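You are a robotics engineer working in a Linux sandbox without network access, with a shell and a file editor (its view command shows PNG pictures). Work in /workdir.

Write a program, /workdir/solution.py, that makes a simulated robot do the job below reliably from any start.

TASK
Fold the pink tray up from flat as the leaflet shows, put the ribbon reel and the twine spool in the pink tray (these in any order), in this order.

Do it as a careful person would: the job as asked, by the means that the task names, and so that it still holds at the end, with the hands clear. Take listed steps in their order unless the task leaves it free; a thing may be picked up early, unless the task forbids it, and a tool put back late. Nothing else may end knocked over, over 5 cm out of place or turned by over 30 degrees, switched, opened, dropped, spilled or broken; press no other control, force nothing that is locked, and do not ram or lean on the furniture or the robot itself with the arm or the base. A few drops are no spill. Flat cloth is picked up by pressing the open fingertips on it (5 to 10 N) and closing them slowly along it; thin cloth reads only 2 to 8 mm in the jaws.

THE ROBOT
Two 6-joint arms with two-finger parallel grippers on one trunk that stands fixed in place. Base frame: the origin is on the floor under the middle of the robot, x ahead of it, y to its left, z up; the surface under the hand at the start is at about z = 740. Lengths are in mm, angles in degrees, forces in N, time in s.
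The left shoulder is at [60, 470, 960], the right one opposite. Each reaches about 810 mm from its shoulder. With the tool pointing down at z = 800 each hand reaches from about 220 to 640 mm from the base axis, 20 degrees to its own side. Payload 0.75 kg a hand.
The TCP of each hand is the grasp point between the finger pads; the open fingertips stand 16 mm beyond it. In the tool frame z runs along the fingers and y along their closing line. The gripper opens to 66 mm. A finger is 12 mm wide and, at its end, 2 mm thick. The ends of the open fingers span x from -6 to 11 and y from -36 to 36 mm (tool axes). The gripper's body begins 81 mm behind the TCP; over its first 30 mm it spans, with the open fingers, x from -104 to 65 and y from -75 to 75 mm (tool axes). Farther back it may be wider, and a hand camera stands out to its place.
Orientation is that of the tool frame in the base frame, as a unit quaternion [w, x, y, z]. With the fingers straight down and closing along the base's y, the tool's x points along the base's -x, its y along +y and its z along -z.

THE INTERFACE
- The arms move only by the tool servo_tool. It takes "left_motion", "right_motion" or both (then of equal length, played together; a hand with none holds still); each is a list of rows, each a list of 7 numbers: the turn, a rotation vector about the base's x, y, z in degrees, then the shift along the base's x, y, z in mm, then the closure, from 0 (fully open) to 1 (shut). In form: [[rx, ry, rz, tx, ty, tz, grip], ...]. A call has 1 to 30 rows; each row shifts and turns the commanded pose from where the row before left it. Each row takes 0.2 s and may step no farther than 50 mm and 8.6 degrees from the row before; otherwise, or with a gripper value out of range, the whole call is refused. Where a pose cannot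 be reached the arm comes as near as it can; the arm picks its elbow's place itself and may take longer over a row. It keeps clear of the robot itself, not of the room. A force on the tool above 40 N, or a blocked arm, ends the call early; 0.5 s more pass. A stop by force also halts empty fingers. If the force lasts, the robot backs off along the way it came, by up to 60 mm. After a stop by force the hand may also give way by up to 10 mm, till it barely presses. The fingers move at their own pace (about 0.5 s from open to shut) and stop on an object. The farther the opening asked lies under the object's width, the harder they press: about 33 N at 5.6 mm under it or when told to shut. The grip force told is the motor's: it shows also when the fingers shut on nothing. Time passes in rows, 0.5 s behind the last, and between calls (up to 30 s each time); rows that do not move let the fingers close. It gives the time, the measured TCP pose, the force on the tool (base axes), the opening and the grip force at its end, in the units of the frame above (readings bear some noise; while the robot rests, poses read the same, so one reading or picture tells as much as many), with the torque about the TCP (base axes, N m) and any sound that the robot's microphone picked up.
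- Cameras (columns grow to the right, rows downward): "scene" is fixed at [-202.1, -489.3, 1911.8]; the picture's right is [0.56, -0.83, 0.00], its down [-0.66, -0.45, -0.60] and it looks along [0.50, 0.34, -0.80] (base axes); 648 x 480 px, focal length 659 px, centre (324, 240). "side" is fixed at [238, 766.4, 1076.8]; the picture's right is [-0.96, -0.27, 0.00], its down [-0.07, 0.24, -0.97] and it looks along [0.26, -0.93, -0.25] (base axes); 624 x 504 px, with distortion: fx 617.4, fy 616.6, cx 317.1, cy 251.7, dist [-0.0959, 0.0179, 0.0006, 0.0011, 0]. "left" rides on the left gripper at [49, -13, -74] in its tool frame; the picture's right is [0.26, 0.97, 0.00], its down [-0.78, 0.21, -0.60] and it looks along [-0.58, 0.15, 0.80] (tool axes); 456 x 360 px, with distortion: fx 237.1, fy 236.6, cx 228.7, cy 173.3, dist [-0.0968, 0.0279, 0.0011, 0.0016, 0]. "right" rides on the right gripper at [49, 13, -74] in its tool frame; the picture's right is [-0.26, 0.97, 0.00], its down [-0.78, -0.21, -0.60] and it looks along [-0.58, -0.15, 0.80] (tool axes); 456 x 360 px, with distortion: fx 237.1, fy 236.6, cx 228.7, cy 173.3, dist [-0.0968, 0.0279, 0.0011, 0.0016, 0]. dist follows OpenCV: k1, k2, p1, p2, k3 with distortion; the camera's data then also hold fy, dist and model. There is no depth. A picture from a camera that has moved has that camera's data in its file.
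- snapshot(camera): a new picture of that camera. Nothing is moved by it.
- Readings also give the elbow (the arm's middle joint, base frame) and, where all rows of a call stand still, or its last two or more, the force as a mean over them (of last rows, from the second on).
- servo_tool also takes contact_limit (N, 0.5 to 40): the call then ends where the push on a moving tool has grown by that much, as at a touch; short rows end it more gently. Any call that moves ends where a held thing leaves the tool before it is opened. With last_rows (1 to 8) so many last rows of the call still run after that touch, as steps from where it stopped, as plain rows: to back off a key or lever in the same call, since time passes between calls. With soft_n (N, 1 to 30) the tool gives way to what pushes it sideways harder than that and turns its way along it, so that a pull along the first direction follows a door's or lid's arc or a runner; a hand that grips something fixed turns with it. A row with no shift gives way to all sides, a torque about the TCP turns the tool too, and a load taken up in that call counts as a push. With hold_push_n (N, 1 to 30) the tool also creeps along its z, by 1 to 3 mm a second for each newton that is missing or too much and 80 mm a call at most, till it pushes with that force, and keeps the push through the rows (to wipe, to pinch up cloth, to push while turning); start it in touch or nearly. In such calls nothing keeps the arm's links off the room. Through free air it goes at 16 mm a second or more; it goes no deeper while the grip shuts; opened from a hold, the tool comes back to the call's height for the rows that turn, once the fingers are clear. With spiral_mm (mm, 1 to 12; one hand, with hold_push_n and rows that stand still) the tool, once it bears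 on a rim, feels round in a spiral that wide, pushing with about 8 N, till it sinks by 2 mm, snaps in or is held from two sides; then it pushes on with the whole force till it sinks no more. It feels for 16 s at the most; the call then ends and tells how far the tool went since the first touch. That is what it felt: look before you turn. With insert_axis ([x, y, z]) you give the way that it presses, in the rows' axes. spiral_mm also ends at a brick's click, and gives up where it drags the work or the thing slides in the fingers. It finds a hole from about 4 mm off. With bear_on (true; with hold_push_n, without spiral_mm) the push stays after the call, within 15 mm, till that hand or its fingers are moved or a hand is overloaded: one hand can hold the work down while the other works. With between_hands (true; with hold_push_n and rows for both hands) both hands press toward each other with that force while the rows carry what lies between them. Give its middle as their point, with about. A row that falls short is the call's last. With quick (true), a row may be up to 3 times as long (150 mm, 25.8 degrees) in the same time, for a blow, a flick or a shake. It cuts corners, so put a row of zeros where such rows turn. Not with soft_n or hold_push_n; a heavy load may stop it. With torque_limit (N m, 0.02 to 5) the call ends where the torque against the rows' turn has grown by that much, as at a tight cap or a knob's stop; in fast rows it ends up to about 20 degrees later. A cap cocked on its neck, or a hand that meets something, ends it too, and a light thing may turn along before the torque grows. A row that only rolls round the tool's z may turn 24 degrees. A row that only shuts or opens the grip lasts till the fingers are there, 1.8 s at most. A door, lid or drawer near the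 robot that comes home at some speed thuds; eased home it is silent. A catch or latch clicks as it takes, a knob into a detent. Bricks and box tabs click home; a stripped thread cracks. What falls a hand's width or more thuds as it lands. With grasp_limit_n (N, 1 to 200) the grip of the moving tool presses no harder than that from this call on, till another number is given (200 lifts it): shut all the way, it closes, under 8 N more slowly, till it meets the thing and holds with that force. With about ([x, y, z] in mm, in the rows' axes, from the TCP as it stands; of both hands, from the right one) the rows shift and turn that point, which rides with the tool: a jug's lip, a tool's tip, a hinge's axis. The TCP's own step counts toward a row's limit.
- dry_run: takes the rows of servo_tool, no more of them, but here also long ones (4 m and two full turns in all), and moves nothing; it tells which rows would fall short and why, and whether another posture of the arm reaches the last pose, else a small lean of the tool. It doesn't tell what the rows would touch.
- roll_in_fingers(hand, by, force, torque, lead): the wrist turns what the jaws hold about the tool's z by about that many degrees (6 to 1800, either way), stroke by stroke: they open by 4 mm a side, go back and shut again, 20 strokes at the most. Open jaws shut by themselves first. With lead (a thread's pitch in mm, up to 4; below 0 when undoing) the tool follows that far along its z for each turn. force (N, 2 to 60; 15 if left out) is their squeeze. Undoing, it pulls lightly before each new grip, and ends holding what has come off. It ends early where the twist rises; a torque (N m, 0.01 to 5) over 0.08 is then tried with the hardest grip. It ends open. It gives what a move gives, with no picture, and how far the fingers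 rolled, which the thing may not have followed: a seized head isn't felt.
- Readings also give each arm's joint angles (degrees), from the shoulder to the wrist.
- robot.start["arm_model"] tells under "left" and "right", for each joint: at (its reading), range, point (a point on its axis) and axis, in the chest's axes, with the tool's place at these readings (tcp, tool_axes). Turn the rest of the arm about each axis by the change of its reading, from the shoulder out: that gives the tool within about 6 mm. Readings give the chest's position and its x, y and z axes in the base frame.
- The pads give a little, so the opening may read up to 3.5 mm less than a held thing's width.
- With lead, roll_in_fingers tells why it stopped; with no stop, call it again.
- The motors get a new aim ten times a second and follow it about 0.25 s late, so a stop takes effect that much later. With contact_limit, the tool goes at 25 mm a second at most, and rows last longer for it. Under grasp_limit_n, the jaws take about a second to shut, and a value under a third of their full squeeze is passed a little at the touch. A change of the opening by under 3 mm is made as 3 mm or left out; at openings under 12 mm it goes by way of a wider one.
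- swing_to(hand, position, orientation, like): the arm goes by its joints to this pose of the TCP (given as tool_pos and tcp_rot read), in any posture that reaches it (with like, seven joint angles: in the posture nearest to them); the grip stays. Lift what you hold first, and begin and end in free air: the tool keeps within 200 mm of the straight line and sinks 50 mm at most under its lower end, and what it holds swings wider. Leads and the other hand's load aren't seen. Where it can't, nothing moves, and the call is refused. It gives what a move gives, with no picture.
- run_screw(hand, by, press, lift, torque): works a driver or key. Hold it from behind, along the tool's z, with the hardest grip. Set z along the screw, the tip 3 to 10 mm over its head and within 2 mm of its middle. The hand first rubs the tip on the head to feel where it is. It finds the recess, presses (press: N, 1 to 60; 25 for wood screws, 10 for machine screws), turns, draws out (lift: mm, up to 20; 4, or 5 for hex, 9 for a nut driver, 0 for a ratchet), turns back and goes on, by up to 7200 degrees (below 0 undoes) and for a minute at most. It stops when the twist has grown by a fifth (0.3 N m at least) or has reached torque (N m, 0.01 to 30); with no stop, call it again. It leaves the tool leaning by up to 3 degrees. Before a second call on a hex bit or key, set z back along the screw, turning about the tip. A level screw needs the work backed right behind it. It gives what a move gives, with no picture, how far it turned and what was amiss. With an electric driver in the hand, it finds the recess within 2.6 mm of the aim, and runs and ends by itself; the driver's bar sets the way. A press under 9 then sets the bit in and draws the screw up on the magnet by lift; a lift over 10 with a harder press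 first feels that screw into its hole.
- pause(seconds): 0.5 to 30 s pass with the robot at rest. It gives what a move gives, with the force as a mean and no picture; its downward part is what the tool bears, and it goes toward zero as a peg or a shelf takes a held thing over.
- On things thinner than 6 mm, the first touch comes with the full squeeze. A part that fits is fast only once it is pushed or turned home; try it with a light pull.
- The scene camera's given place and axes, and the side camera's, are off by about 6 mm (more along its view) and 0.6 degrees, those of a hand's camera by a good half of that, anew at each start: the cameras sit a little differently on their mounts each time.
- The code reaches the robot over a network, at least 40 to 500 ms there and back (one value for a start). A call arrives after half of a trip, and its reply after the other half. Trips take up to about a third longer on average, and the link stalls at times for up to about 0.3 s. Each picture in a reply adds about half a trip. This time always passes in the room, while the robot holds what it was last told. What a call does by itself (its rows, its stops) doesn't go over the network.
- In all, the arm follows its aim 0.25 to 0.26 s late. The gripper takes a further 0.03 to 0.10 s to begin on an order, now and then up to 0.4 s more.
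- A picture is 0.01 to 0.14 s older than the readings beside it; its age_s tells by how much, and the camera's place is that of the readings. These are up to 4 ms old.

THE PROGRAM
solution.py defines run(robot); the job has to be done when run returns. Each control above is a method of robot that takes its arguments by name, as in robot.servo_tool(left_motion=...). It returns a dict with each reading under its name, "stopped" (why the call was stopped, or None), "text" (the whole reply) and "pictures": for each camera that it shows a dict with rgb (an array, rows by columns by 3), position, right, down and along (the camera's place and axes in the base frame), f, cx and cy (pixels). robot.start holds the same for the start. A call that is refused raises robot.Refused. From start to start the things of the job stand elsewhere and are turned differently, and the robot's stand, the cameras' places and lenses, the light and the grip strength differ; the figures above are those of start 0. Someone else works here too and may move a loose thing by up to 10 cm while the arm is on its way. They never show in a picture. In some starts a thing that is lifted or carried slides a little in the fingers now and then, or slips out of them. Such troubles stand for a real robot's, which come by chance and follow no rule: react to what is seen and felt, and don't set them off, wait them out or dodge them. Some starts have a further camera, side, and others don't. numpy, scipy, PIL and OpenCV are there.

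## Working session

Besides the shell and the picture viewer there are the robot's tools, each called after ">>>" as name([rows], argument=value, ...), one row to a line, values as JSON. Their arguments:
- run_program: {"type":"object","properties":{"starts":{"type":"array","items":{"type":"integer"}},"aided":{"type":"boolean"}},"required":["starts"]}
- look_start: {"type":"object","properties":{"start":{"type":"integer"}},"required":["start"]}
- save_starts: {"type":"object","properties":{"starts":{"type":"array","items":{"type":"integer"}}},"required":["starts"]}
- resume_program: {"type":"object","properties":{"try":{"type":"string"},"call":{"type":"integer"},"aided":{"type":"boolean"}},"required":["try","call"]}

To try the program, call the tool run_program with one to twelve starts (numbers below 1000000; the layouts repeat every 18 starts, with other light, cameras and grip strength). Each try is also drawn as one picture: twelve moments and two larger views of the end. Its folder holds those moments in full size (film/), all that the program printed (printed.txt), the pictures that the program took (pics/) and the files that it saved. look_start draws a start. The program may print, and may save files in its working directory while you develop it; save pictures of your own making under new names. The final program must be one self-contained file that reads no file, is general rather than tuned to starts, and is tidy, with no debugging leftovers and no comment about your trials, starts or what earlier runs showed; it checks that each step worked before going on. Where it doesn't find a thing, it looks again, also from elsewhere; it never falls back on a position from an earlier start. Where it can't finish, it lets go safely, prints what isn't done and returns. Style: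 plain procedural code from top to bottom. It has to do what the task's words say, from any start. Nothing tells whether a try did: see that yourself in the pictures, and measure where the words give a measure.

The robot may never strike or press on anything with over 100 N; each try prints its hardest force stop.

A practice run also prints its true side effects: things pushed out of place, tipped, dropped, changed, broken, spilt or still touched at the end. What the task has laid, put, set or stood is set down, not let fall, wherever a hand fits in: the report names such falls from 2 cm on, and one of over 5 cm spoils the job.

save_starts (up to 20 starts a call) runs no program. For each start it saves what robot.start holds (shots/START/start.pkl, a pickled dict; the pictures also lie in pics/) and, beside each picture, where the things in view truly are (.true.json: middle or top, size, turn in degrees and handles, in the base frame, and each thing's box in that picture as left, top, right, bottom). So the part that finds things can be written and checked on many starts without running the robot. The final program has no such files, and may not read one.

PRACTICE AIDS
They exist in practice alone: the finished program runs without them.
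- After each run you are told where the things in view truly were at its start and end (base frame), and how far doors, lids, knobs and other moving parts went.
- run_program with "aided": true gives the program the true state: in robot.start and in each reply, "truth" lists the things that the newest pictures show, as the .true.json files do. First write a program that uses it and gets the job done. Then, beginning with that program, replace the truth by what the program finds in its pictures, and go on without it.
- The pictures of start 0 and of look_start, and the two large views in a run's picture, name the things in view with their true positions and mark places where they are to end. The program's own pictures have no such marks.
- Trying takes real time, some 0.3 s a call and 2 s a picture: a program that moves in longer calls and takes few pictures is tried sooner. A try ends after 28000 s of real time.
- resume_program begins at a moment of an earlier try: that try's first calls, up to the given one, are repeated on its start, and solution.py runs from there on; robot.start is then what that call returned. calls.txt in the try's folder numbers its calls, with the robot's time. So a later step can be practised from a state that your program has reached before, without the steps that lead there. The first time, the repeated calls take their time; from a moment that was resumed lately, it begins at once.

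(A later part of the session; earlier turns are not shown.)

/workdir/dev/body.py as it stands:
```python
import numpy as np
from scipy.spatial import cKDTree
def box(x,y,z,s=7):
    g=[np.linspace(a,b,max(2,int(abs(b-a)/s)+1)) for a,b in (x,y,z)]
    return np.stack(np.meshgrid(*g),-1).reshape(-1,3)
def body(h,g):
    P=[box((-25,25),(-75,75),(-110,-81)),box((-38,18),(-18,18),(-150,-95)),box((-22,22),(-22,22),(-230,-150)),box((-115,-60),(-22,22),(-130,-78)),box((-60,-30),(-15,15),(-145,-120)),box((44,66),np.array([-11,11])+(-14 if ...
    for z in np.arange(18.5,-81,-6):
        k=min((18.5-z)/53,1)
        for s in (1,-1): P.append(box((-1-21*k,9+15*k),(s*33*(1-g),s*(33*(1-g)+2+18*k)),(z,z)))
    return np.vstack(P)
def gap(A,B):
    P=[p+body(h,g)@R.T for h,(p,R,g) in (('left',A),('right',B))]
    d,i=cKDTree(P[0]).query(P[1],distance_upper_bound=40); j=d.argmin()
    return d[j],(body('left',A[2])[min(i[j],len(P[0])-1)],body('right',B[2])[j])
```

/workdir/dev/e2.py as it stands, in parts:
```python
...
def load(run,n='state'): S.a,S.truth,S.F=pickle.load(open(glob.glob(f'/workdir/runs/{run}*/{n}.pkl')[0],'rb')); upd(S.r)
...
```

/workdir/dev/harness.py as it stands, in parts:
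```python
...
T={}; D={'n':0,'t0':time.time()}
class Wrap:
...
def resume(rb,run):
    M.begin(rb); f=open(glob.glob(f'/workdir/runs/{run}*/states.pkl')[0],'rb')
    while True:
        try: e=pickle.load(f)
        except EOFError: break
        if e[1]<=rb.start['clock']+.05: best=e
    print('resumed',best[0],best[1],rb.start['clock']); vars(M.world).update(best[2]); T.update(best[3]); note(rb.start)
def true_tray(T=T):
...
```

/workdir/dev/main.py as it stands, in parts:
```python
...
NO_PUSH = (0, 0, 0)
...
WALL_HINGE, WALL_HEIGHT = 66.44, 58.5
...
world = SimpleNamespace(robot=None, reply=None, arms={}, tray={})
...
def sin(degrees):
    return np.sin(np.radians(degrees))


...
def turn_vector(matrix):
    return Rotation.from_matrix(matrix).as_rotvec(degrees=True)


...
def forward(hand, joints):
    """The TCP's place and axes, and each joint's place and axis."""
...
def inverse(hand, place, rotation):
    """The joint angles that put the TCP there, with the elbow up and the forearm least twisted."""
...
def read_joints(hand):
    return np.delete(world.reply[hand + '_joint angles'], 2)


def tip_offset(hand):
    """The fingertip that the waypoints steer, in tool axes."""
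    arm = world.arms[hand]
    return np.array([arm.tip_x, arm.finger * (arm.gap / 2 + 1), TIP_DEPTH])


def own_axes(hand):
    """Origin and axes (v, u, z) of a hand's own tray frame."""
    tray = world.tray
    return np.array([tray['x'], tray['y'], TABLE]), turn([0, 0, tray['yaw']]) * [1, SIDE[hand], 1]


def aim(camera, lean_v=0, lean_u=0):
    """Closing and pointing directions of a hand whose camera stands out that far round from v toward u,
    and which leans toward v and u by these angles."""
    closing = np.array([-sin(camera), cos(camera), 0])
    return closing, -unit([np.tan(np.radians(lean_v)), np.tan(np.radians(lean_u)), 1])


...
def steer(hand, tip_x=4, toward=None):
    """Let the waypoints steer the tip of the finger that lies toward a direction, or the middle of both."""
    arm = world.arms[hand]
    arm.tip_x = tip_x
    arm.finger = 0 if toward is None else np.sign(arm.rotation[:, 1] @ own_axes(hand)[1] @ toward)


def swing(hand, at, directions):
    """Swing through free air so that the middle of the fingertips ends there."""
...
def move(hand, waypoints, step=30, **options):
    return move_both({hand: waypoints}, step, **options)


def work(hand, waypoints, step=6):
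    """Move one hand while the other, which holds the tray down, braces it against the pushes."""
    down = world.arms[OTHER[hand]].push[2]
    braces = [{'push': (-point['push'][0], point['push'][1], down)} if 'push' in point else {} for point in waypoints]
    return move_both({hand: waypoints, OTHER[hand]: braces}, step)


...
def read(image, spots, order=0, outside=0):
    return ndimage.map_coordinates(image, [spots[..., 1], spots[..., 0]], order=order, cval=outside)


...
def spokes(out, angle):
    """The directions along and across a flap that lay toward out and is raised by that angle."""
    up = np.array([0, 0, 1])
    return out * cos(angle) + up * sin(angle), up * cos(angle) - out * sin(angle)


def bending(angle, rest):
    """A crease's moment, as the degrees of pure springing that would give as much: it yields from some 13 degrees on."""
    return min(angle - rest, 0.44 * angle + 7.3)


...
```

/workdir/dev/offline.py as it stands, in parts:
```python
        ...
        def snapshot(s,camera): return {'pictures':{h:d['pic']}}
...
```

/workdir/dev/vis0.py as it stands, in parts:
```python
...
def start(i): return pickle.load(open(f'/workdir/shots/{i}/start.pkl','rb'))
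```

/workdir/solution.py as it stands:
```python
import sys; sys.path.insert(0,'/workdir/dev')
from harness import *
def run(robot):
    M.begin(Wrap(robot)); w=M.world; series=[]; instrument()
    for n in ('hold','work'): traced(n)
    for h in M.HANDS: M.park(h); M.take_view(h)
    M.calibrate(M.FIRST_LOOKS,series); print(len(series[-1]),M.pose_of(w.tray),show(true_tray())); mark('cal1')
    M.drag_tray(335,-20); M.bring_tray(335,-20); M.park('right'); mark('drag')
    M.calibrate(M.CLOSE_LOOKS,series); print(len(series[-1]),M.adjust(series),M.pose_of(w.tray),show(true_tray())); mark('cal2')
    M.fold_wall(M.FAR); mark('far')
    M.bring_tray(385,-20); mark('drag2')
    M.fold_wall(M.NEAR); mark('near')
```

```bash
cd /workdir; for r in 009 015 016 017 020 021; do echo "=== $r"; sed -n '2,30p' runs/${r}_start9/solution.py | cut -c1-200; cut -c1-130 runs/${r}_start9/printed.txt | sed 's/@[-0-9,]* //' | head -34; done | head -230
```

```text
=== 009
from ex import *
def run(robot):
    init(robot,9)
    swing('left',*at('left',W(0,60,60),T(-70,5))[:2]); go(left=(None,None,1.))
    go(left=at('left',W(0,60,16))); land('left',10)
    h='right'
    for tilt in (10,25,40):
        R=T(90,tilt,90); TIP[h]=low(R)+[4,0,0]
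        swing(h,*at(h,W(0,-236,50),R)[:2]); go(right=at(h,W(0,-234,16))); land(h,0)
        for k in range(6):
            go(right=rel(h,[0,4,1])); st('in',[h])
            if (np.array(S.r[h+'_contact_force'])@frame()[1])[1]<-14: break
        snap(h)
        go(right=rel(h,[0,2,22]),step=6); st('up',[h])
        snap(h)
        go(right=rel(h,[0,4,12]),step=6); st('up',[h])
        go(right=rel(h,[0,-40,0])); st('back')
    save()
swing left [ 47.  29.  98.   3.  49. -32.] [ 46.  30.  97.   6.  52. -30.]
landed t=9.5 tray 352,71,741 y-97 t0 |l tip[-2.2 61.5 5.7] e[-2.2 1.4 7.9] r[0.1 0.4 0. ] F[-8. 5. 25.] g0.0
swing right [ 49.  25. 107.   9.  40.  49.] [ 51.  26. 107.   2.  40.  52.]
landed t=18.7 tray 353,70,741 y-97 t0 |r tip[-3.5 -236.3 3.4] e[-2.3 -1.9 -2.9] r[0.6 0.2 0.2] F[-1. -0. 7.] g66.0
in t=19.6 tray 353,70,741 y-97 t0 |r tip[-3.8 -236.4 3.4] e[-2.6 -6. -4. ] r[0.8 0.4 0.1] F[-3. -7. 5.] g66.0
in t=20.5 tray 353,70,741 y-97 t0 |r tip[-3.1 -236.4 3.8] e[-1.7 -9.8 -5. ] r[1.3 0.8 0.3] F[-5. -10. 8.] g66.0
in t=21.4 tray 353,70,741 y-97 t0 |r tip[-2.1 -231.1 4.1] e[-0.8 -8.5 -5.6] r[1.2 0.7 0.1] F[-3. -6. 3.] g66.0
in t=22.3 tray 353,70,741 y-97 t0 |r tip[-2.2 -231.1 3.7] e[-0.7 -12.4 -7.2] r[1.6 1. 0.5] F[-3. -11. 4.] g66.0
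in t=23.2 tray 353,70,741 y-97 t0 |r tip[-1.9 -230.5 3.8] e[-0.2 -15.6 -8.5] r[2.1 1.3 0.8] F[-4. -13. 4.] g66.0
in t=24.1 tray 353,70,741 y-97 t0 |r tip[-1.6 -230.3 3.5] e[0.4 -19.3 -10.1] r[2.7 1.6 0.9] F[-6. -17. 9.] g66.0
up t=25.9 tray 353,70,741 y-97 t0 Ri=2 Ro=3 Rt=2 |r tip[-2.1 -229.6 13.1] e[-0.2 -20.3 -22.9] r[3.4 1.7 0.9] F[1. -7. -6.] g66.0
up t=27.4 tray 353,70,741 y-97 t0 Ri=7 Ro=3 Rt=7 |r tip[-2.5 -227.9 24.4] e[-0.4 -22.4 -23.9] r[3.9 1.9 1.1] F[-1. -9. -5.] g66.0
back t=28.5 tray 353,70,741 y-97 t0 
 |l tip[-2.8 61.2 5.4] e[-1.6 0.3 7.6] r[0.2 0.2 -0. ] F[-8. 7. 23.] g0.0
 |r tip[-5.9 -247.6 35.1] e[-4.4 -3. -11.7] r[1.4 0.9 0.4] F[3. 6. -5.] g66.0
swing right [ 43.  20. 118.  37.  27.  20.] [ 46.  22. 118.  29.  26.  24.]
landed t=37.4 tray 353,70,741 y-97 t0 |r tip[-2.6 -237.3 3.4] e[-2.3 -3. -3. ] r[0.6 0.4 0.2] F[-3. -5. 8.] g65.7
in t=38.3 tray 353,70,741 y-97 t0 |r tip[-2.6 -236.8 3.4] e[-2.2 -6.4 -4.1] r[0.8 0.4 0.4] F[-4. -9. 8.] g66.0
in t=39.2 tray 353,70,741 y-97 t0 |r tip[-2.7 -237. 3.4] e[-2.1 -10.5 -5.3] r[1.1 0.6 0.7] F[-5. -10. 9.] g66.0
in t=40.1 tray 353,70,741 y-97 t0 |r tip[-1.4 -231.8 3.6] e[-0.9 -9.2 -6.1] r[1.1 0.5 0.6] F[-4. -8. 6.] g66.0
in t=41.0 tray 353,70,741 y-97 t0 |r tip[-1. -231.4 3.9] e[-0.2 -12.8 -6.9] r[1.4 0.7 0.9] F[-6. -12. 7.] g66.0
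in t=41.9 tray 353,70,741 y-97 t0 |r tip[-0.9 -231.3 3.8] e[0.1 -16.5 -8.2] r[1.8 0.9 1.3] F[-8. -18. 12.] g66.0
up t=43.6 tray 353,70,741 y-97 t0 Ri=2 Ro=3 Rt=3 |r tip[-1.1 -230. 14.5] e[0.1 -16.9 -19.9] r[2.5 1.3 1.5] F[3. -6. -5.] g66.0
up t=45.2 tray 353,70,741 y-97 t0 Ri=7 Ro=3 Rt=7 |r tip[-0.7 -228.1 24.8] e[0.6 -18.9 -21.7] r[2.7 1.6 1.6] F[0. -8. -5.] g66.0
back t=46.3 tray 353,70,741 y-97 t0 
 |l tip[-2.5 61. 5.4] e[-1.3 0.1 7.6] r[0.1 0.1 0.1] F[-7. 5. 23.] g0.0
 |r tip[-5.6 -249.6 33.4] e[-5.2 -1. -12.3] r[1.1 1. 0.2] F[4. 7. -3.] g66.0
swing right [ 37.  19. 127.  83.  28. -30.] [ 40.  21. 127.  76.  26. -27.]
landed t=54.4 tray 354,70,741 y-97 t0 |r tip[-4.1 -238.2 3.9] e[-3.8 -3.8 -4.7] r[0.8 0.4 0.3] F[-3. -4. 6.] g65.7
in t=55.3 tray 354,70,741 y-97 t0 |r tip[-2.6 -237.2 4.8] e[-2.1 -6.6 -4.9] r[0.9 0.4 0.7] F[-3. -4. 2.] g66.0
in t=56.1 tray 354,70,741 y-97 t0 |r tip[-3.2 -232.1 5.9] e[-2.8 -5.5 -4.8] r[0.9 0.5 0.4] F[-3. -4. 2.] g66.0
in t=57.0 tray 354,70,741 y-97 t0 |r tip[-3.2 -231.2 5.3] e[-2.5 -8.5 -6.5] r[1.2 0.7 0.8] F[-5. -9. 5.] g66.0
in t=57.9 tray 354,70,741 y-97 t0 |r tip[-2.3 -230.9 5.6] e[-1.4 -12.1 -7.2] r[1.4 0.6 1.2] F[-6. -15. 8.] g66.0
up t=59.7 tray 354,70,741 y-97 t0 Ri=1 Ro=1 Rt=1 |r tip[-4.8 -225.4 20.3] e[-3.9 -8.3 -14.7] r[1.7 1.1 1. ] F[-0. -0. -5.] g66.0
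=== 015
from e2 import *
def run(robot):
    init(robot,9); S.F=(np.array([0,0,740.]),np.eye(3),0)
    swing('left',W(330,300,200),T(-40,0))
    h='right'; first=True
    for roll in (1,-1):
      for lean in (0,.27,.55):
        for tilt in (0,.17):
            R=frm([-roll,0,0],[tilt,lean,-1]); S.a[h].tip=np.array([4,33*roll,18.5]); S.a[h].cal=np.zeros(6)
            swing(h,W(290,-40,90),R)
            r=robot.dry_run(right_motion=[[0,0,0,0,0,-90,0]]+[[0,0,0,-5,0,0,0]]*28)
            m=re.search(r'[Rr]ows? (\d+)',r['text'])
            print(roll,lean,tilt,m and 290-5*(int(m.group(1))-1),r['text'][:600 if first else 0]); first=False
    R=frm([-1,0,0],[.17,.55,-1]); swing(h,W(290,-40,90),R); go(right=wp(W(200,-40,15))); print(S.r['text'][:700],S.r['stopped'],list(S.r))
1 0 0 200 right hand would fall short: row 19, 20, 21, 22, 23, 24, 25, 26, 27, 28, 29 (row 19: the arm would meet the robot's body
1 0 0.17 215 
1 0.27 0 195 
1 0.27 0.17 230 
1 0.55 0 210 
1 0.55 0.17 230 
-1 0 0 200 
-1 0 0.17 230 
-1 0.27 0 210 
-1 0.27 0.17 230 
-1 0.55 0 210 
-1 0.55 0.17 230 
WARN joints right [ 77.2  26.9 122.8 -77.5   2.2  66.3] [ 74.3  24.8 121.9 -12.2   3.5  -1.5]
TEXT ["right hand out of reach, approached as far as the arm can: row 2 (row 2: the arm would meet the robot's body; short by 21.0
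clock: 25.6
left_tool_pos: [331.1, 301.8, 960.8]
left_tcp_rot: [-0.027, 0.308, 0.951, -0.02]
left_contact_force: [2.8, -2.4, -0.6]
left_ft_torque: [0.01, 0.02, 0.04]
left_finger_gap: 66.0
left_gripper_force: 0.2
left_joint angles: [30.0, -2.6, 0.0, 112.6, 2.9, 72.7, -6.9]
left_elbow: [99.0, 447.0, 1262.0]
right_tool_pos: [234.5, -42.0, 826.2]
right_tcp_rot: [0.225, -0.668, 0.698, 0.126]
right_contact_force: [0.5, 1.3, 3.2]
right_ft_torque: [-0.14, 0.07, -0.02]
right_finger_gap: 66.0
right_gripper_force: 0.1
right_joint angles: [66.4, 20.4, 0.0, 117.0, 14.3, 13.4, -34.2]
right_elbow: [124.1, -322.9, 1220.1]
right hand out of reach, approached as far as the arm can: row 2 (row 2: the arm would None ['stopped', 'text', 'clock', 'left_too
=== 016
from steps import *
def run(robot):
    init(robot,9)
    drag(np.array([370,-20,740.]))
    save('a')
    wall(1,'right','left')
    wall(-1,'right','left',tilt=.05)
    snap('side')
    save()
dragged t11 y-91 |l [12 39 3] e[-0.9 -2.3 0.1] F[-6 6 6] |r [45 -216 4] e[0.3 0.8 1 ] F[1 6 4]
SAVED a t 12.3
hold t18 y-91 |l [-12 57 2] e[0.3 1.5 -1.3] F[4 -4 20]
down t23 y-91 |r [131 -35 2] e[1.5 -0.4 2.4] F[-2 -2 6]
in t24 y-91 |r [126 -34 3] e[1.3 0.6 2.9] F[16 6 -2]
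arc10 t26 y-92 f=3 |r [123 -36 5] e[-1.3 -1.1 -4.8] F[13 9 -5]
arc20 t27 y-93 |r [101 -22 13] e[-20.8 13.2 -6.9] F[9 9 -5]
arc35 t29 y-93 |r [97 -25 27] e[-17.3 9.7 -7 ] F[9 8 -3]
arc50 t30 y-93 |r [86 -26 37] e[-18 9.5 -8 ] F[10 9 -3]
arc70 t32 y-93 |r [69 -27 47] e[-17.3 7.9 -8 ] F[8 9 -3]
free t34 y-93 |r [132 -33 17] e[-0.5 1.6 2.7] F[-10 -7 3]
push90 t37 y-93 |r [55 -30 41] e[-11.6 5.4 -5.2] F[8 7 -4]
push120 t38 y-93 |r [28 -29 33] e[-15.1 5.7 -7.1] F[7 8 -4]
push150 t40 y-93 |r [15 -33 17] e[-11.1 2.3 -6 ] F[2 1 4]
push165 t41 y-93 |r [14 -35 7] e[-7.9 -0 -4.9] F[2 1 3]
back t44 y-93 |l [-14 57 1] e[-2 1.9 -1.9] F[0 -2 22] |r [113 -34 80] e[1.2 0.7 2.1] F[-9 -8 2]
hold t52 y-93 |l [14 58 2] e[2.2 3.1 -1.1] F[2 -4 22]
TEXT ["right hand out of reach, approached as far as the arm can: row 5 (row 5: the arm would meet the robot's body; short by 7.0 
down t57 y-93 |r [-130 -39 3] e[-0.8 -3.7 3.2] F[1 2 3]
in t58 y-93 |r [-106 -38 8] e[18.9 -3.2 8 ] F[-2 -3 1]
arc10 t59 y-93 |r [-108 -39 15] e[15.8 -3.6 4.5] F[1 -0 -5]
arc20 t60 y-93 |r [-106 -39 24] e[15 -3.6 4 ] F[-0 0 -5]
arc35 t62 y-93 |r [-100 -40 38] e[14.4 -4.8 4.1] F[-1 0 -5]
arc50 t64 y-93 |r [-89 -41 48] e[14.9 -6 2.8] F[-2 1 -6]
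arc70 t65 y-93 |r [-72 -41 59] e[14.9 -6.2 3.8] F[-4 -5 -0]
free t67 y-93 |r [-133 -35 21] e[0.2 -0.3 7.2] F[0 0 3]
push90 t70 y-93 |r [-54 -39 54] e[12.1 -3.6 8.2] F[-5 -6 2]
push120 t72 y-93 |r [-28 -42 47] e[15.1 -6.7 7.3] F[-4 -7 2]
push150 t74 y-93 |r [-15 -42 28] e[11.6 -7 4.9] F[-6 -7 3]
push165 t75 y-93 |r [-15 -42 15] e[6.9 -7.1 3.3] F[-6 -6 3]
back t78 y-93 |l [14 59 2] e[1.7 3.8 -1.4] F[2 -3 21] |r [-111 -35 84] e[0.7 -0.2 5.8] F[5 7 -2]
SAVED state t 80.8
=== 017
from steps import *
def run(robot):
    init(robot,9); load('016','a'); fix(); s=1; h='right'; k='left'
    R=T(-SG[k]*80,45); S.a[k].tip=np.array([9,0,18.5])
    swing(k,W(10,0,90),R); go(**{k:[wp(g=1.),wp(W(10,0,12))]})
    go(**{k:[wp(W(10,0,3)),wp(f=V(0,0,-18))]},step=5); st('hold',[k])
    y=-90
    for tilt,lean,n in ((.1,0,3),(.1,0,6),(-.15,0,4),(.3,.2,4),(.1,.35,4),(0,0,4)):
        fix()
        R=frm([SG[h],0,0],[-s*tilt,-SG[h]*lean,-1]); S.a[h].tip=np.array([9 if lean else 4,33*np.sign(R[:,1]@V(s,0,0)),18.5])
        swing(h,W(s*130,y,50),R); go(**{h:[wp(g=0.),wp(W(s*130,y,10))]})
        go(**{h:[wp(W(s*129,y,0)),wp(f=V(0,0,-3))]},step=4); z0=Lc(tipnow(h))[2]
        go(**{h:wp(W(s*125,y,0),f=V(-s*n,0,-1))},step=2); z1=Lc(tipnow(h))[2]; f1=force(h); a0=angles()['f']
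        go(**{h:wp(W(s*124,y,12),f=V(-s*n,0,0))},step=6); z2=Lc(tipnow(h))[2]; a1=angles()['f']; f2=force(h)
        upd(robot.pause(seconds=2)); z3=Lc(tipnow(h))[2]; a2=angles()['f']
        print(tilt,lean,n,np.array([z0,z1,z2,z3]),a0,a1,a2,f1,f2)
        go(**{h:[wp(d=V(8,0,0),f=np.zeros(3)),wp(d=V(0,0,30))]}); st('',[])
    save()
hold t18 y-91 |l [10 1 2] e[0 1.1 -1 ] F[0 1 20]
0.1 0 3 [1.8 2.3 6.2 7.2] 0.0 4.0 4.5 [ 5.5  2.3 -0.7] [11.9  9.  -6.5]
 t29 y-92 f=1
0.1 0 6 [1.9 2.3 5.2 5.2] 0.6 3.6 4.1 [14.8  6.7  0.8] [14.6  7.3 -5.8]
 t40 y-93 f=1
-0.15 0 4 [14.8 14.4 13.5 13.4] 0.6 0.6 0.6 [ 5.8  0.  11.8] [ 9.8  6.8 -0.3]
 t50 y-93 f=1
0.3 0.2 4 [3.2 3.3 6.8 7.7] 0.6 4.7 5.1 [13.7  7.4  0.1] [14.6  7.8 -6.4]
 t60 y-94 
0.1 0.35 4 [2.3 2.3 7.5 7.3] 0.4 5.0 5.2 [ 8.9  3.8 -0.2] [11.4  6.8 -6.4]
 t71 y-94 
0 0 4 [5.2 4.5 4.2 5.1] 0.4 -0.0 -0.0 [10.2  6.1  3.7] [ 6.3  6.4 -4.6]
 t82 y-94 
SAVED state t 81.6
=== 020
from steps import *
def run(robot):
    init(robot,9); load('019','a'); fix(); h='right'; k='left'
    R=T(-SG[k]*80,45); S.a[k].tip=np.array([9,0,18.5])
    swing(k,W(0,25,90),R); go(**{k:[wp(g=1.),wp(W(0,25,12))]})
    go(**{k:[wp(W(0,25,3)),wp(f=V(0,0,-15))]},step=5); st('hold',[k]); snap(k)
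    y=-70
    for s,tilt,lean in ((1,.12,.2),(-1,.12,.2),(-1,.2,0)):
        fix()
        R=frm([SG[h],0,0],[-s*tilt,-SG[h]*lean,-1]); S.a[h].tip=np.array([9 if lean else 4,33*np.sign(R[:,1]@V(s,0,0)),18.5])
        swing(h,W(s*130,y,50),R); go(**{h:[wp(g=0.),wp(W(s*130,y,10))]})
        go(**{h:[wp(W(s*129,y,0)),wp(f=V(0,0,-3))]},step=4); st('down',[h]); snap(h)
        go(**{h:wp(W(s*125,y,0),f=V(-s*4,0,-1))},step=2); st('in',[h]); snap(h)
        go(**{h:wp(W(s*124,y,8),f=V(-s*4,0,0))},step=6); st('up',[h]); snap(h)
        go(**{h:[wp(d=V(s*8,0,0),f=np.zeros(3)),wp(d=V(0,0,30))]})
    save()
hold t19 y-93 |l [-1 26 1] e[-0.8 0.9 -1.7] F[-1 0 20]
down t24 y-93 |r [130 -70 3] e[1.3 0.4 2.7] F[4 4 11]
in t26 y-93 |r [126 -69 2] e[0.7 0.6 2.5] F[15 10 -2]
up t27 y-93 f=4 |r [123 -71 7] e[-0.6 -0.9 -1.4] F[12 7 -5]
down t33 y-93 f=1 |r [-130 -71 -0] e[-1.4 -0.6 -0.2] F[1 1 12]
in t35 y-93 f=1 |r [-122 -69 2] e[2.8 1.1 2.4] F[-6 -3 -1]
up t36 y-93 f=1 |r [-114 -70 10] e[9.9 0 1.8] F[-0 1 -5]
down t41 y-93 f=1 |r [-130 -71 0] e[-1.2 -1.1 0.1] F[-2 -2 14]
in t43 y-93 f=1 |r [-122 -70 2] e[3.1 0.4 2.4] F[-6 -3 -2]
up t44 y-93 f=1 |r [-113 -69 11] e[11.2 0.9 2.8] F[1 3 -4]
SAVED state t 45.8
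=== 021
from steps import *
def run(robot):
    init(robot,9); load('019','a'); fix()
    wall(1,'right','left')
    wall(-1,'right','left')
    snap('side')
    save()
hold t19 y-93 |l [-12 16 2] e[0.3 0.9 -1.5] F[-1 -0 23]
down t24 y-93 |r [129 -30 3] e[0.3 0.1 3.2] F[-1 -2 11]
in t26 y-93 |r [125 -32 3] e[-0.2 -2.3 2.6] F[7 -2 -1]
arc5 t27 y-94 f=1 |r [124 -33 3] e[-1.1 -2.5 -1.8] F[9 0 -5]
arc10 t28 y-94 f=4 |r [123 -33 7] e[-0.9 -2.6 -2.9] F[18 9 -6]
arc15 t29 y-95 f=6 |r [121 -35 9] e[-2.1 -5 -6.2] F[17 8 -7]
arc20 t30 y-95 f=8 |r [119 -36 11] e[-2.4 -6.4 -9 ] F[12 2 -6]
arc35 t31 y-97 |r [85 -18 20] e[-29.6 12.4 -13.1] F[9 10 -4]
arc50 t32 y-97 |r [78 -23 28] e[-25.9 7.2 -16.6] F[9 9 -4]
arc70 t34 y-97 |r [69 -30 37] e[-17.6 0.2 -18 ] F[9 8 -4]
free t36 y-97 |r [133 -29 15] e[-0.3 0.9 0.6] F[-9 -8 3]
push90 t39 y-97 |r [60 -26 45] e[-5.9 4 -0.6] F[9 8 -4]
push120 t40 y-97 |r [34 -27 36] e[-9 3.1 -4.1] F[8 9 -4]
push150 t42 y-97 |r [32 -26 32] e[5.9 3.6 9.2] F[4 2 14]
push165 t43 y-97 |r [35 -24 32] e[13.3 5.8 20.3] F[6 1 20]
back t47 y-97 |l [-17 14 1] e[-4.8 -1.3 -2 ] F[-2 1 24] |r [111 -29 78] e[-0.1 0.8 0.5] F[-9 -8 1]
hold t54 y-97 |l [14 17 1] e[2 2.1 -1.5] F[-0 0 24]
TEXT ["right hand out of reach, approached as far as the arm can: row 5 (row 5: the arm would meet the robot's body; short by 8.0 
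down t58 y-97 |r [-131 -33 3] e[-2.1 -3.2 2.9] F[0 1 2]
```

```bash
cd /workdir; python3 - <<'E'
import sys; sys.path.insert(0,'/workdir/dev')
from harness import *
def rd(run):
    f=open(f'/workdir/runs/{run}/replies.pkl','rb'); L=[]
    while True:
        try: L.append(pickle.load(f))
        except EOFError: return L
for run,ts in (('045_start9',(122,132)),('045_start1',(123,137)),('045_start1',(286,300)),('043_start9',(143,158))):
    for name,r,t,arms,tray in rd(run):
        if ts[0]<r['clock']<ts[1] and name=='servo_tool':
            a=arms['left']; q=np.delete(r['left_joint angles'],2); p,R=M.forward('left',q)[:2]
            qs=M.inverse('left',*a.sent)
            print(run,r['clock'],a.push.round(),'dp',(a.sent[0]-p).round(),round(np.linalg.norm(a.sent[0]-p)),'rot',round(np.linalg.norm(M.turn_vector(a.sent[1]@R.T)),1),'dq',qs-q,'F',r['left_contact_force'])
E
grep -n "snapshot" runs/045_start1/calls.txt | sed -n '32p;42p'; grep -h -o "STOP.*blocked.*" runs/0*/printed.txt | head; grep -h -B1 "blocked" runs/0[0-4]*/printed.txt | cut -c1-200 | head -20
```

```text
045_start9 123.4 [  0.   0. -21.] dp [-11.  17. -29.] 36 rot 4.5 dq [ 0.2  2.1  1.3 -1.2  1.   0.2] F [2.1, -4.8, 22.1]
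045_start9 128.3 [  0.   0. -21.] dp [-11.  17. -29.] 35 rot 4.5 dq [ 0.2  2.1  1.2 -1.3  1.   0.2] F [2.0, -2.6, 22.1]
045_start9 131.1 [ 10.  -0. -21.] dp [ 29.  29. -24.] 48 rot 3.8 dq [-3.5  1.8  0.8 -2.7 -0.6  0.1] F [-1.4, 1.3, 1.5]
045_start1 123.5 [  0.   0. -21.] dp [ -9.  19. -31.] 37 rot 4.7 dq [-0.   2.   1.5 -1.1  1.1  0. ] F [5.0, -9.2, 17.9]
045_start1 127.8 [  0.   0. -21.] dp [ -9.  19. -30.] 37 rot 4.7 dq [-0.   2.   1.5 -1.   1.1  0. ] F [3.8, -8.5, 18.4]
045_start1 130.4 [ 10.  -0. -21.] dp [ 32.  30. -24.] 50 rot 4.2 dq [-3.8  1.8  0.8 -2.2 -0.   0.3] F [-11.1, 2.0, 21.8]
045_start1 136.2 [  9.  -0. -21.] dp [ 28.  29. -24.] 47 rot 4.1 dq [-3.5  1.9  0.9 -1.7  0.1  0.2] F [-5.9, -4.4, 23.1]
045_start1 287.6 [  0.   0. -21.] dp [-11.  16. -30.] 36 rot 4.6 dq [ 0.   2.1  1.2 -1.7  1.   0.4] F [5.5, -5.9, 19.1]
045_start1 291.7 [  0.   0. -21.] dp [-11.  16. -30.] 36 rot 4.6 dq [ 0.   2.1  1.2 -1.6  1.   0.4] F [4.5, -5.6, 20.0]
045_start1 294.3 [-10.   0. -21.] dp [-46.   4. -38.] 59 rot 7.8 dq [ 3.   2.6  2.  -0.3  2.4  0.2] F [15.1, -6.1, 20.5]
043_start9 144.1 [  0.   0. -21.] dp [-10.  17. -28.] 34 rot 4.3 dq [-0.   2.1  1.2 -1.1  0.9  0.1] F [0.3, -0.4, 20.2]
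043_start9 149.3 [  0.   0. -21.] dp [-10.  17. -28.] 34 rot 4.3 dq [-0.   2.   1.3 -1.   0.9  0.1] F [-0.4, 0.5, 22.4]
043_start9 156.1 [  9.  -0. -21.] dp [ 24.  27. -23.] 43 rot 3.6 dq [-3.4  1.8  0.9 -0.9 -0.4 -0.3] F [-7.7, -2.0, 23.2]
043_start9 157.7 [  9.  -0. -21.] dp [ 24.  27. -22.] 42 rot 3.7 dq [-3.3  1.7  0.9 -1.3 -0.4  0.1] F [-7.7, -2.0, 23.7]
90:90 124.7 s snapshot
161:161 288.8 s snapshot
STOP stopped in row 10 (left hand): the arm was blocked (hand on something outside); the commanded pose is now the 
 look v31 t125 m0.93 z-0.3  x=340/335 y=-12/-12 yaw=-2/-1 wf=-0/0 efR=1/0 | 
  STOP stopped in row 10 (left hand): the arm was blocked (hand on something outside); the commanded pose is now the 
--
    raise Trouble(world.reply['stopped'] or 'a move fell short')
main.Trouble: stopped in row 10 (left hand): the arm was blocked (hand on something outside); the commanded pose is now the measured one
```

```bash
cd /workdir; cat > solution.py <<'E'
import sys; sys.path.insert(0,'/workdir/dev')
from harness import *
from main import *
def tipz(hand):
    a=world.arms[hand]; p,R=forward(hand,read_joints(hand)+a.errors[:6])[:2]; o,A=own_axes(hand); return A.T@(p+R@tip_offset(hand)-o)
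def run(robot):
    rb=Wrap(robot); resume(rb,'045_start1'); w=M.world; hand='right'; side=1 if robot.start['clock']<200 else -1
    out=np.array([side,0,0.]); u=92 if side>0 else 22; name=('wall',side); t0=true_tray(); off={k:w.tray[k]-t0[k] for k in('x','y','yaw')}
    for tilt,lean,N in ((8,0,3),(8,0,6),(8,0,10),(16,0,3),(16,0,6),(16,0,10),(24,0,6),(8,20,3),(8,20,6),(16,20,6),(3,0,6)):
      try:
        t=true_tray(); w.tray.update({k:t[k]+off[k] for k in off}); rest=t[name]
        swing(hand,(side*100,u,40),aim(90,side*tilt,lean)); steer(hand,4+5*(lean>3),out)
        pivot=np.array([side*WALL_HINGE,u,1.5]); first=pivot+58.5*out-(0,0,1.5); down=np.array([0,0,-4.])
        move(hand,[{'at':first+6*out+(0,0,10)}]); s=f'{tilt} {lean} {N} rest{rest:.1f}:'
        def rec(tag):
            p=tipz(hand); a=true_tray()[name]; F=own_axes(hand)[1].T@w.reply['right_contact_force']
            return f' {tag} v{side*p[0]:.1f} z{p[2]:.1f} e{58.5*sin(a):.1f} F{side*F[0]:.0f},{F[2]:.0f} |'
        work(hand,[{'at':first+5*out+(0,0,4)},{'at':first+5*out},{'push':down},{'at':first+2*out,'push':down-2*out},{'at':first-out,'push':down-3*out},
            {'push':1.5*down-4*out},{'push':2*down-N*out},{}]); s+=rec('in')
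        work(hand,[{'push':down-N*out},{'push':down/2-N*out},{'push':-N*out}]); s+=rec('rel')
        for A in ((1.5,3,4.5,6),(7.5,9,10.5,12)):
            work(hand,[{'at':pivot+58.5*spokes(out,a)[0]-1.5*spokes(out,a)[1],'push':4.5*a/58.5*spokes(out,a)[1]-N*spokes(out,a)[0]} for a in A]); s+=rec(str(A[-1]))
        w.reply=rb.pause(seconds=2); work(hand,[{}]); s+=rec('wait')
        work(hand,[{'by':10*out,'push':NO_PUSH},{'by':(0,0,25)}]); print(s)
      except Trouble as e: print(s,e); break
E
```

```text
(no output)
```

>>> resume_program(try="045_start1", call=161, aided=true)

```text
start 1: the program ran to its end; ended at 370 s after 56 calls; force stops 0; side effects: ct box is still touched; picture: runs/046_start1/film.png
truly, at the start (base frame, mm): pink tray middle [480.0, -112.0, 741.0], turned -97.0 degrees; ribbon reel middle [473.0, 233.0, 750.0], turned -115.0 degrees; pink tray inside top [484.0, -112.0, 743.0], turned -97.0 degrees; twine spool middle [505.0, -408.0, 755.0], turned 74.0 degrees; pink tray left front ear middle [403.0, 33.0, 741.0], turned to 0.0 degrees (shut 90.0, open 0.0); pink tray left wall top middle [501.0, 57.0, 741.0], turned to 0.0 degrees (shut 90.0, open 0.0); pink tray left inner wall middle [505.0, 88.0, 741.0], turned to 0.0 degrees (shut 90.0, open 0.0); pink tray left outer wall middle [497.0, 25.0, 741.0], turned to 0.0 degrees (shut 90.0, open 0.0); pink tray front wall middle [385.0, -100.0, 741.0], turned to 0.0 degrees (shut 90.0, open 0.0); pink tray right front ear middle [370.0, -234.0, 741.0], turned to 0.0 degrees (shut 90.0, open 0.0); pink tray right inner wall middle [456.0, -312.0, 741.0], turned to 0.0 degrees (shut 90.0, open 0.0); pink tray right wall top middle [459.0, -280.0, 741.0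], turned to 0.0 degrees (shut 90.0, open 0.0); pink tray right outer wall middle [463.0, -248.0, 741.0], turned to 0.0 degrees (shut 90.0, open 0.0); pink tray right back ear middle [557.0, -257.0, 741.0], turned to 0.0 degrees (shut 90.0, open 0.0); pink tray left back ear middle [591.0, 10.0, 741.0], turned to 0.0 degrees (shut 90.0, open 0.0); pink tray back wall middle [575.0, -124.0, 741.0], turned to 0.0 degrees (shut 90.0, open 0.0)
truly, at the end (base frame, mm): pink tray middle [389.0, -19.0, 741.0], turned -91.0 degrees; ribbon reel middle [473.0, 233.0, 750.0], turned -115.0 degrees; pink tray inside top [393.0, -19.0, 743.0], turned -91.0 degrees; twine spool middle [505.0, -408.0, 755.0], turned 74.0 degrees; pink tray front wall middle [293.0, -17.0, 742.0], turned to 0.1 degrees (shut 90.0, open 0.0); pink tray back wall middle [454.0, -20.0, 771.0], turned to 91.6 degrees (shut 90.0, open 0.0); pink tray left outer wall middle [391.0, 119.0, 742.0], turned to 0.1 degrees (shut 90.0, open 0.0); pink tray left back ear middle [472.0, 110.0, 770.0], turned to -30.2 degrees (shut 90.0, open 0.0); pink tray right front ear middle [292.0, -152.0, 742.0], turned to 0.1 degrees (shut 90.0, open 0.0); pink tray left wall top middle [392.0, 151.0, 742.0], turned to -0.2 degrees (shut 90.0, open 0.0); pink tray left front ear middle [297.0, 118.0, 742.0], turned to 0.0 degrees (shut 90.0, open 0.0); pink tray right outer wall middle [386.0, -156.0, 742.0], turned to 0.0 degrees (shut 90.0, open 0.0); pink tray right back ear middle [467.0, -151.0, 770.0], turned to -30.2 degrees (shut 90.0, open 0.0); pink tray left inner wall middle [393.0, 183.0, 742.0], turned to 0.2 degrees (shut 90.0, open 0.0); pink tray right wall top middle [385.0, -189.0, 742.0], turned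 to 0.2 degrees (shut 90.0, open 0.0); pink tray right inner wall middle [385.0, -220.0, 742.0], turned to -0.0 degrees (shut 90.0, open 0.0)
truly, parts that move: pink tray left front ear turns from 90 (shut) to 0 (open) degrees: 0 at the start, 0 to 0 on the way, 0 at the end; pink tray left wall top turns from 90 (shut) to 0 (open) degrees: 0 at the start, -0.2 to 0 on the way, -0.2 at the end; pink tray left inner wall turns from 90 (shut) to 0 (open) degrees: 0 at the start, 0 to 0.2 on the way, 0.2 at the end; pink tray left outer wall turns from 90 (shut) to 0 (open) degrees: 0 at the start, 0 to 0.1 on the way, 0.1 at the end; pink tray front wall turns from 90 (shut) to 0 (open) degrees: 0 at the start, 0 to 9.6 on the way, 0.1 at the end; pink tray right front ear turns from 90 (shut) to 0 (open) degrees: 0 at the start, 0 to 0.1 on the way, 0.1 at the end; pink tray right inner wall turns from 90 (shut) to 0 (open) degrees: 0 at the start, 0 to 0 on the way, -0 at the end; pink tray right wall top turns from 90 (shut) to 0 (open) degrees: 0 at the start, 0 to 0.2 on the way, 0.2 at the end
resumed pre 288.7 288.8
8 0 3 rest0.0: in v130.5 z0.7 e0.0 F8,10 | rel v124.5 z0.6 e0.0 F2,-1 | 6 v124.4 z4.9 e4.2 F1,-6 | 12 v115.4 z12.9 e0.9 F2,-4 | wait v113.6 z14.1 e0.9 F-1,-2 |
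8 0 6 rest0.9: in v128.4 z0.6 e0.9 F9,9 | rel v123.3 z0.6 e1.4 F8,0 | 6 v123.4 z2.7 e3.8 F2,-7 | 12 v123.1 z7.8 e8.4 F6,-8 | wait v122.4 z9.1 e9.5 F5,-3 |
8 0 10 rest-0.0: in v124.2 z0.6 e-0.0 F12,7 | rel v124.2 z0.6 e-0.0 F11,1 | 6 v124.4 z3.2 e3.0 F9,-7 | 12 v124.0 z7.4 e6.9 F10,-6 | wait v124.0 z8.7 e7.9 F10,-2 |
16 0 3 rest0.2: in v130.6 z0.5 e0.2 F6,10 | rel v123.5 z0.5 e0.2 F4,-0 | 6 v123.5 z4.7 e4.0 F2,-8 | 12 v116.6 z14.0 e0.9 F0,-5 | wait v115.5 z14.1 e0.9 F-0,-1 |
16 0 6 rest0.9: in v130.1 z0.6 e0.9 F9,12 | rel v123.0 z0.4 e0.8 F9,0 | 6 v122.8 z4.5 e4.5 F6,-6 | 12 v122.6 z8.6 e8.9 F6,-8 | wait v122.6 z9.5 e9.8 F5,-2 |
16 0 10 rest-0.0: in v123.1 z0.8 e-0.0 F12,6 | rel v122.5 z0.9 e0.0 F10,-0 | 6 v122.8 z4.2 e3.1 F10,-6 | 12 v122.6 z7.9 e7.2 F11,-8 | wait v122.3 z9.2 e8.3 F10,-2 |
16 0 10 rest-0.0: in v123.1 z0.8 e-0.0 F12,6 | rel v122.5 z0.9 e0.0 F10,-0 | 6 v122.8 z4.2 e3.1 F10,-6 | 12 v122.6 z7.9 e7.2 F11,-8 | wait v122.3 z9.2 e8.3 F10,-2 | a move fell short
```

```bash
cd /workdir; cat > solution.py <<'E'
import sys; sys.path.insert(0,'/workdir/dev')
from harness import *
from main import *
def tipz(hand):
    a=world.arms[hand]; p,R=forward(hand,read_joints(hand)+a.errors[:6])[:2]; o,A=own_axes(hand); return A.T@(p+R@tip_offset(hand)-o)
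def run(robot):
    rb=Wrap(robot); resume(rb,'045_start1'); w=M.world; hand='right'; side=1 if robot.start['clock']<200 else -1
    out=np.array([side,0,0.]); u=92 if side>0 else 22; name=('wall',side); t0=true_tray(); off={k:w.tray[k]-t0[k] for k in('x','y','yaw')}
    pivot=np.array([side*WALL_HINGE,u,1.5]); first=pivot+58.5*out-(0,0,1.5); down=np.array([0,0,-4.])
    def rec(tag):
        p=tipz(hand); a=true_tray()[name]; F=own_axes(hand)[1].T@w.reply['right_contact_force']
        return f' {tag} v{side*p[0]:.1f} z{p[2]:.1f} e{58.5*sin(a):.1f} F{side*F[0]:.0f},{F[2]:.0f} |'
    def arc(A,N): return [{'at':pivot+58.5*spokes(out,a)[0]-1.5*spokes(out,a)[1],'push':4.5*bending(a,0)/58.5*spokes(out,a)[1]-N*spokes(out,a)[0]} for a in A]
    def press(N): return [{'at':first+4*out+(0,0,3)},{'at':first+4*out},{'push':down},{'at':first+2*out,'push':down-2*out},{'at':first-out,'push':down-4*out},{'push':down-N*out},{'push':1.7*down-N*out},{},{'push':down-N*out},{'push':down/2-N*out},{'push':-N*out}]
    for tilt,lean,N,top in ((14,0,7,5),(14,0,7,7),(14,0,7,10),(8,0,7,7),(14,15,7,7),(14,0,7,7)):
      try:
        t=true_tray(); w.tray.update({k:t[k]+off[k] for k in off}); rest=t[name]
        swing(hand,(side*100,u,40),aim(90,side*tilt,lean)); steer(hand,4+5*(lean>3),out)
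        move(hand,[{'at':first+6*out+(0,0,10)}]); s=f'{tilt} {lean} {N} {top} rest{rest:.1f}:'
        work(hand,press(N)+arc(np.linspace(0,top,5)[1:],N)); s+=rec('up')
        work(hand,[{'push':-4*out},{'push':-2*out},{'push':NO_PUSH},{'by':2*out},{'by':3*out}]); s+=rec('off')
        work(hand,press(N)); s+=rec('in')
        work(hand,arc(np.arange(1.5,10,1.5),N)); s+=rec('9')
        work(hand,[{'by':10*out,'push':NO_PUSH},{'by':(0,0,25)}]); s+=rec('end')
        if true_tray()[name]>.3:
            move(hand,[{'at':first-10*out+(0,0,15)},{'at':first-10*out+(0,0,2)},{'push':(0,0,-5)},{'push':NO_PUSH},{'by':(0,0,25)}])
        print(s)
      except Trouble as e: print(s,e); break
    t=true_tray(); w.tray.update({k:t[k]+off[k] for k in off}); 
    swing(hand,(side*100,u,40),aim(90,side*8,0)); steer(hand,4,out); move(hand,[{'at':first+6*out+(0,0,10)}]); s=f'full rest{t[name]}'
    work(hand,press(10)); s+=rec('in')
    for a in range(0,36,6): work(hand,arc(a+np.arange(1.5,7,1.5),10)); s+=rec(str(a+6))
    print(s)
E
```

```text
(no output)
```

>>> resume_program(try="045_start1", call=161, aided=true)

```text
start 1: the program ran to its end; ended at 385 s after 52 calls; force stops 0; side effects: ct box is still touched; picture: runs/047_start1/film.png
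truly, at the start (base frame, mm): pink tray middle [480.0, -112.0, 741.0], turned -97.0 degrees; ribbon reel middle [473.0, 233.0, 750.0], turned -115.0 degrees; pink tray inside top [484.0, -112.0, 743.0], turned -97.0 degrees; twine spool middle [505.0, -408.0, 755.0], turned 74.0 degrees; pink tray left front ear middle [403.0, 33.0, 741.0], turned to 0.0 degrees (shut 90.0, open 0.0); pink tray left wall top middle [501.0, 57.0, 741.0], turned to 0.0 degrees (shut 90.0, open 0.0); pink tray left inner wall middle [505.0, 88.0, 741.0], turned to 0.0 degrees (shut 90.0, open 0.0); pink tray left outer wall middle [497.0, 25.0, 741.0], turned to 0.0 degrees (shut 90.0, open 0.0); pink tray front wall middle [385.0, -100.0, 741.0], turned to 0.0 degrees (shut 90.0, open 0.0); pink tray right front ear middle [370.0, -234.0, 741.0], turned to 0.0 degrees (shut 90.0, open 0.0); pink tray right inner wall middle [456.0, -312.0, 741.0], turned to 0.0 degrees (shut 90.0, open 0.0); pink tray right wall top middle [459.0, -280.0, 741.0], turned to 0.0 degrees (shut 90.0, open 0.0); pink tray right outer wall middle [463.0, -248.0, 741.0], turned to 0.0 degrees (shut 90.0, open 0.0); pink tray right back ear middle [557.0, -257.0, 741.0], turned to 0.0 degrees (shut 90.0, open 0.0); pink tray left back ear middle [591.0, 10.0, 741.0], turned to 0.0 degrees (shut 90.0, open 0.0); pink tray back wall middle [575.0, -124.0, 741.0], turned to 0.0 degrees (shut 90.0, open 0.0)
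truly, at the end (base frame, mm): pink tray middle [390.0, -19.0, 741.0], turned -91.0 degrees; ribbon reel middle [473.0, 233.0, 750.0], turned -115.0 degrees; pink tray inside top [394.0, -19.0, 743.0], turned -91.0 degrees; twine spool middle [505.0, -408.0, 755.0], turned 74.0 degrees; pink tray back wall middle [455.0, -21.0, 771.0], turned to 91.6 degrees (shut 90.0, open 0.0); pink tray front wall middle [294.0, -17.0, 742.0], turned to 0.0 degrees (shut 90.0, open 0.0); pink tray left outer wall middle [392.0, 118.0, 742.0], turned to 0.1 degrees (shut 90.0, open 0.0); pink tray left back ear middle [473.0, 110.0, 770.0], turned to -30.2 degrees (shut 90.0, open 0.0); pink tray right front ear middle [293.0, -152.0, 742.0], turned to 0.1 degrees (shut 90.0, open 0.0); pink tray right outer wall middle [387.0, -157.0, 742.0], turned to 0.1 degrees (shut 90.0, open 0.0); pink tray left wall top middle [393.0, 151.0, 742.0], turned to -0.2 degrees (shut 90.0, open 0.0); pink tray right wall top middle [386.0, -189.0, 742.0], turned to 0.2 degrees (shut 90.0, open 0.0); pink tray left front ear middle [298.0, 117.0, 742.0], turned to 0.0 degrees (shut 90.0, open 0.0); pink tray right back ear middle [468.0, -151.0, 770.0], turned to -30.2 degrees (shut 90.0, open 0.0); pink tray left inner wall middle [394.0, 182.0, 742.0], turned to 0.2 degrees (shut 90.0, open 0.0); pink tray right inner wall middle [386.0, -221.0, 742.0], turned to -0.0 degrees (shut 90.0, open 0.0)
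truly, parts that move: pink tray left front ear turns from 90 (shut) to 0 (open) degrees: 0 at the start, 0 to 0 on the way, 0 at the end; pink tray left wall top turns from 90 (shut) to 0 (open) degrees: 0 at the start, -0.2 to 0 on the way, -0.2 at the end; pink tray left inner wall turns from 90 (shut) to 0 (open) degrees: 0 at the start, 0 to 0.2 on the way, 0.2 at the end; pink tray left outer wall turns from 90 (shut) to 0 (open) degrees: 0 at the start, 0 to 0.1 on the way, 0.1 at the end; pink tray front wall turns from 90 (shut) to 0 (open) degrees: 0 at the start, 0 to 12.4 on the way, 0 at the end; pink tray right front ear turns from 90 (shut) to 0 (open) degrees: 0 at the start, 0 to 0.1 on the way, 0.1 at the end; pink tray right inner wall turns from 90 (shut) to 0 (open) degrees: 0 at the start, 0 to 0 on the way, -0 at the end; pink tray right wall top turns from 90 (shut) to 0 (open) degrees: 0 at the start, 0 to 0.2 on the way, 0.2 at the end
resumed pre 288.7 288.8
14 0 7 5 rest0.0: up v123.2 z3.5 e2.8 F8,-6 | off v128.0 z5.9 e1.2 F-5,-4 | in v123.7 z1.1 e1.6 F11,1 | 9 v123.5 z4.8 e5.8 F6,-7 | end v132.5 z34.6 e0.3 F1,-4 |
14 0 7 7 rest0.3: up v124.3 z4.8 e4.8 F8,-7 | off v128.6 z7.5 e1.2 F-5,-4 | in v123.7 z0.2 e1.1 F9,-1 | 9 v123.7 z6.5 e7.0 F7,-8 | end v133.2 z34.2 e0.1 F-1,-5 |
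14 0 7 10 rest0.1: up v123.4 z7.3 e6.6 F5,-8 | off v127.3 z9.6 e0.7 F-5,-4 | in v123.7 z0.6 e0.6 F9,-1 | 9 v123.9 z6.9 e7.4 F8,-7 | end v132.5 z33.3 e0.1 F-0,-5 |
8 0 7 7 rest0.1: up v123.8 z5.3 e4.8 F6,-7 | off v127.5 z7.4 e0.8 F-6,-4 | in v123.9 z0.2 e0.8 F5,-0 | 9 v123.4 z7.0 e7.1 F3,-7 | end v132.6 z34.7 e0.2 F-1,-5 |
14 15 7 7 rest0.2: up v123.5 z4.2 e3.5 F4,-7 | off v128.4 z7.1 e1.3 F-4,-4 | in v123.1 z0.8 e1.3 F9,-1 | 9 v122.9 z6.9 e7.2 F5,-8 | end v133.1 z34.7 e0.6 F-1,-5 |
14 0 7 7 rest-0.0: up v123.6 z5.7 e5.2 F6,-7 | off v127.8 z7.1 e0.8 F-4,-4 | in v123.8 z0.6 e0.7 F7,-1 | 9 v123.4 z7.3 e7.4 F6,-7 | end v131.1 z34.6 e0.1 F-1,-4 |
full rest0.1 in v123.7 z0.7 e0.1 F14,-1 | 6 v123.2 z3.2 e2.8 F7,-8 | 12 v123.0 z7.4 e7.0 F11,-7 | 18 v122.7 z12.5 e12.6 F10,-8 | 24 v86.2 z24.0 e0.0 F0,-6 | 30 v86.1 z27.0 e0.0 F1,-5 | 36 v85.9 z31.7 e0.0 F1,-5 |
```

```bash
cd /workdir; python3 - <<'E'
s=open('solution.py').read()
i=s.index("    for tilt,lean,N,top in")
s=s[:i]+'''    for tilt,lean,N,pre in ((8,0,10,0),(15,0,10,0),(15,0,6,0),(8,0,10,1),(15,0,7,1)):
      try:
        t=true_tray(); w.tray.update({k:t[k]+off[k] for k in off}); rest=t[name]
        swing(hand,(side*100,u,40),aim(90,side*tilt,lean)); steer(hand,4+5*(lean>3),out)
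        move(hand,[{'at':first+6*out+(0,0,10)}]); s=f'{tilt} {lean} {N} {pre} rest{rest:.1f}:'
        if pre:
            work(hand,press(7)+arc(np.linspace(0,5,5)[1:],7)); work(hand,[{'push':-4*out},{'push':-2*out},{'push':NO_PUSH},{'by':2*out},{'by':3*out}])
        work(hand,press(N)); s+=rec('in')
        work(hand,arc(np.arange(1.5,14,1.5),N)); s+=rec('up'); rb.snapshot(camera='right')
        for k in range(6):
            w.reply=rb.pause(seconds=2); work(hand,[{}]); s+=f" {tipz(hand)[2]:.1f}/{58.5*sin(true_tray()[name]):.1f}"
        s+=' less:'
        for n in np.arange(N-1.5,-3,-1.5):
            if true_tray()[name]<3: break
            work(hand,arc([13.5],n)); s+=f" {n}:{tipz(hand)[2]:.1f}/{58.5*sin(true_tray()[name]):.1f}"
        work(hand,[{'by':10*out,'push':NO_PUSH},{'by':(0,0,25)}]); s+=rec('end')
        if true_tray()[name]>.2:
            move(hand,[{'at':first-10*out+(0,0,15)},{'at':first-10*out+(0,0,2)},{'push':(0,0,-5)},{'push':NO_PUSH},{'by':(0,0,25)}])
        print(s)
      except Trouble as e: print(s,e); break
'''
open('solution.py','w').write(s)
E
```

```text
(no output)
```

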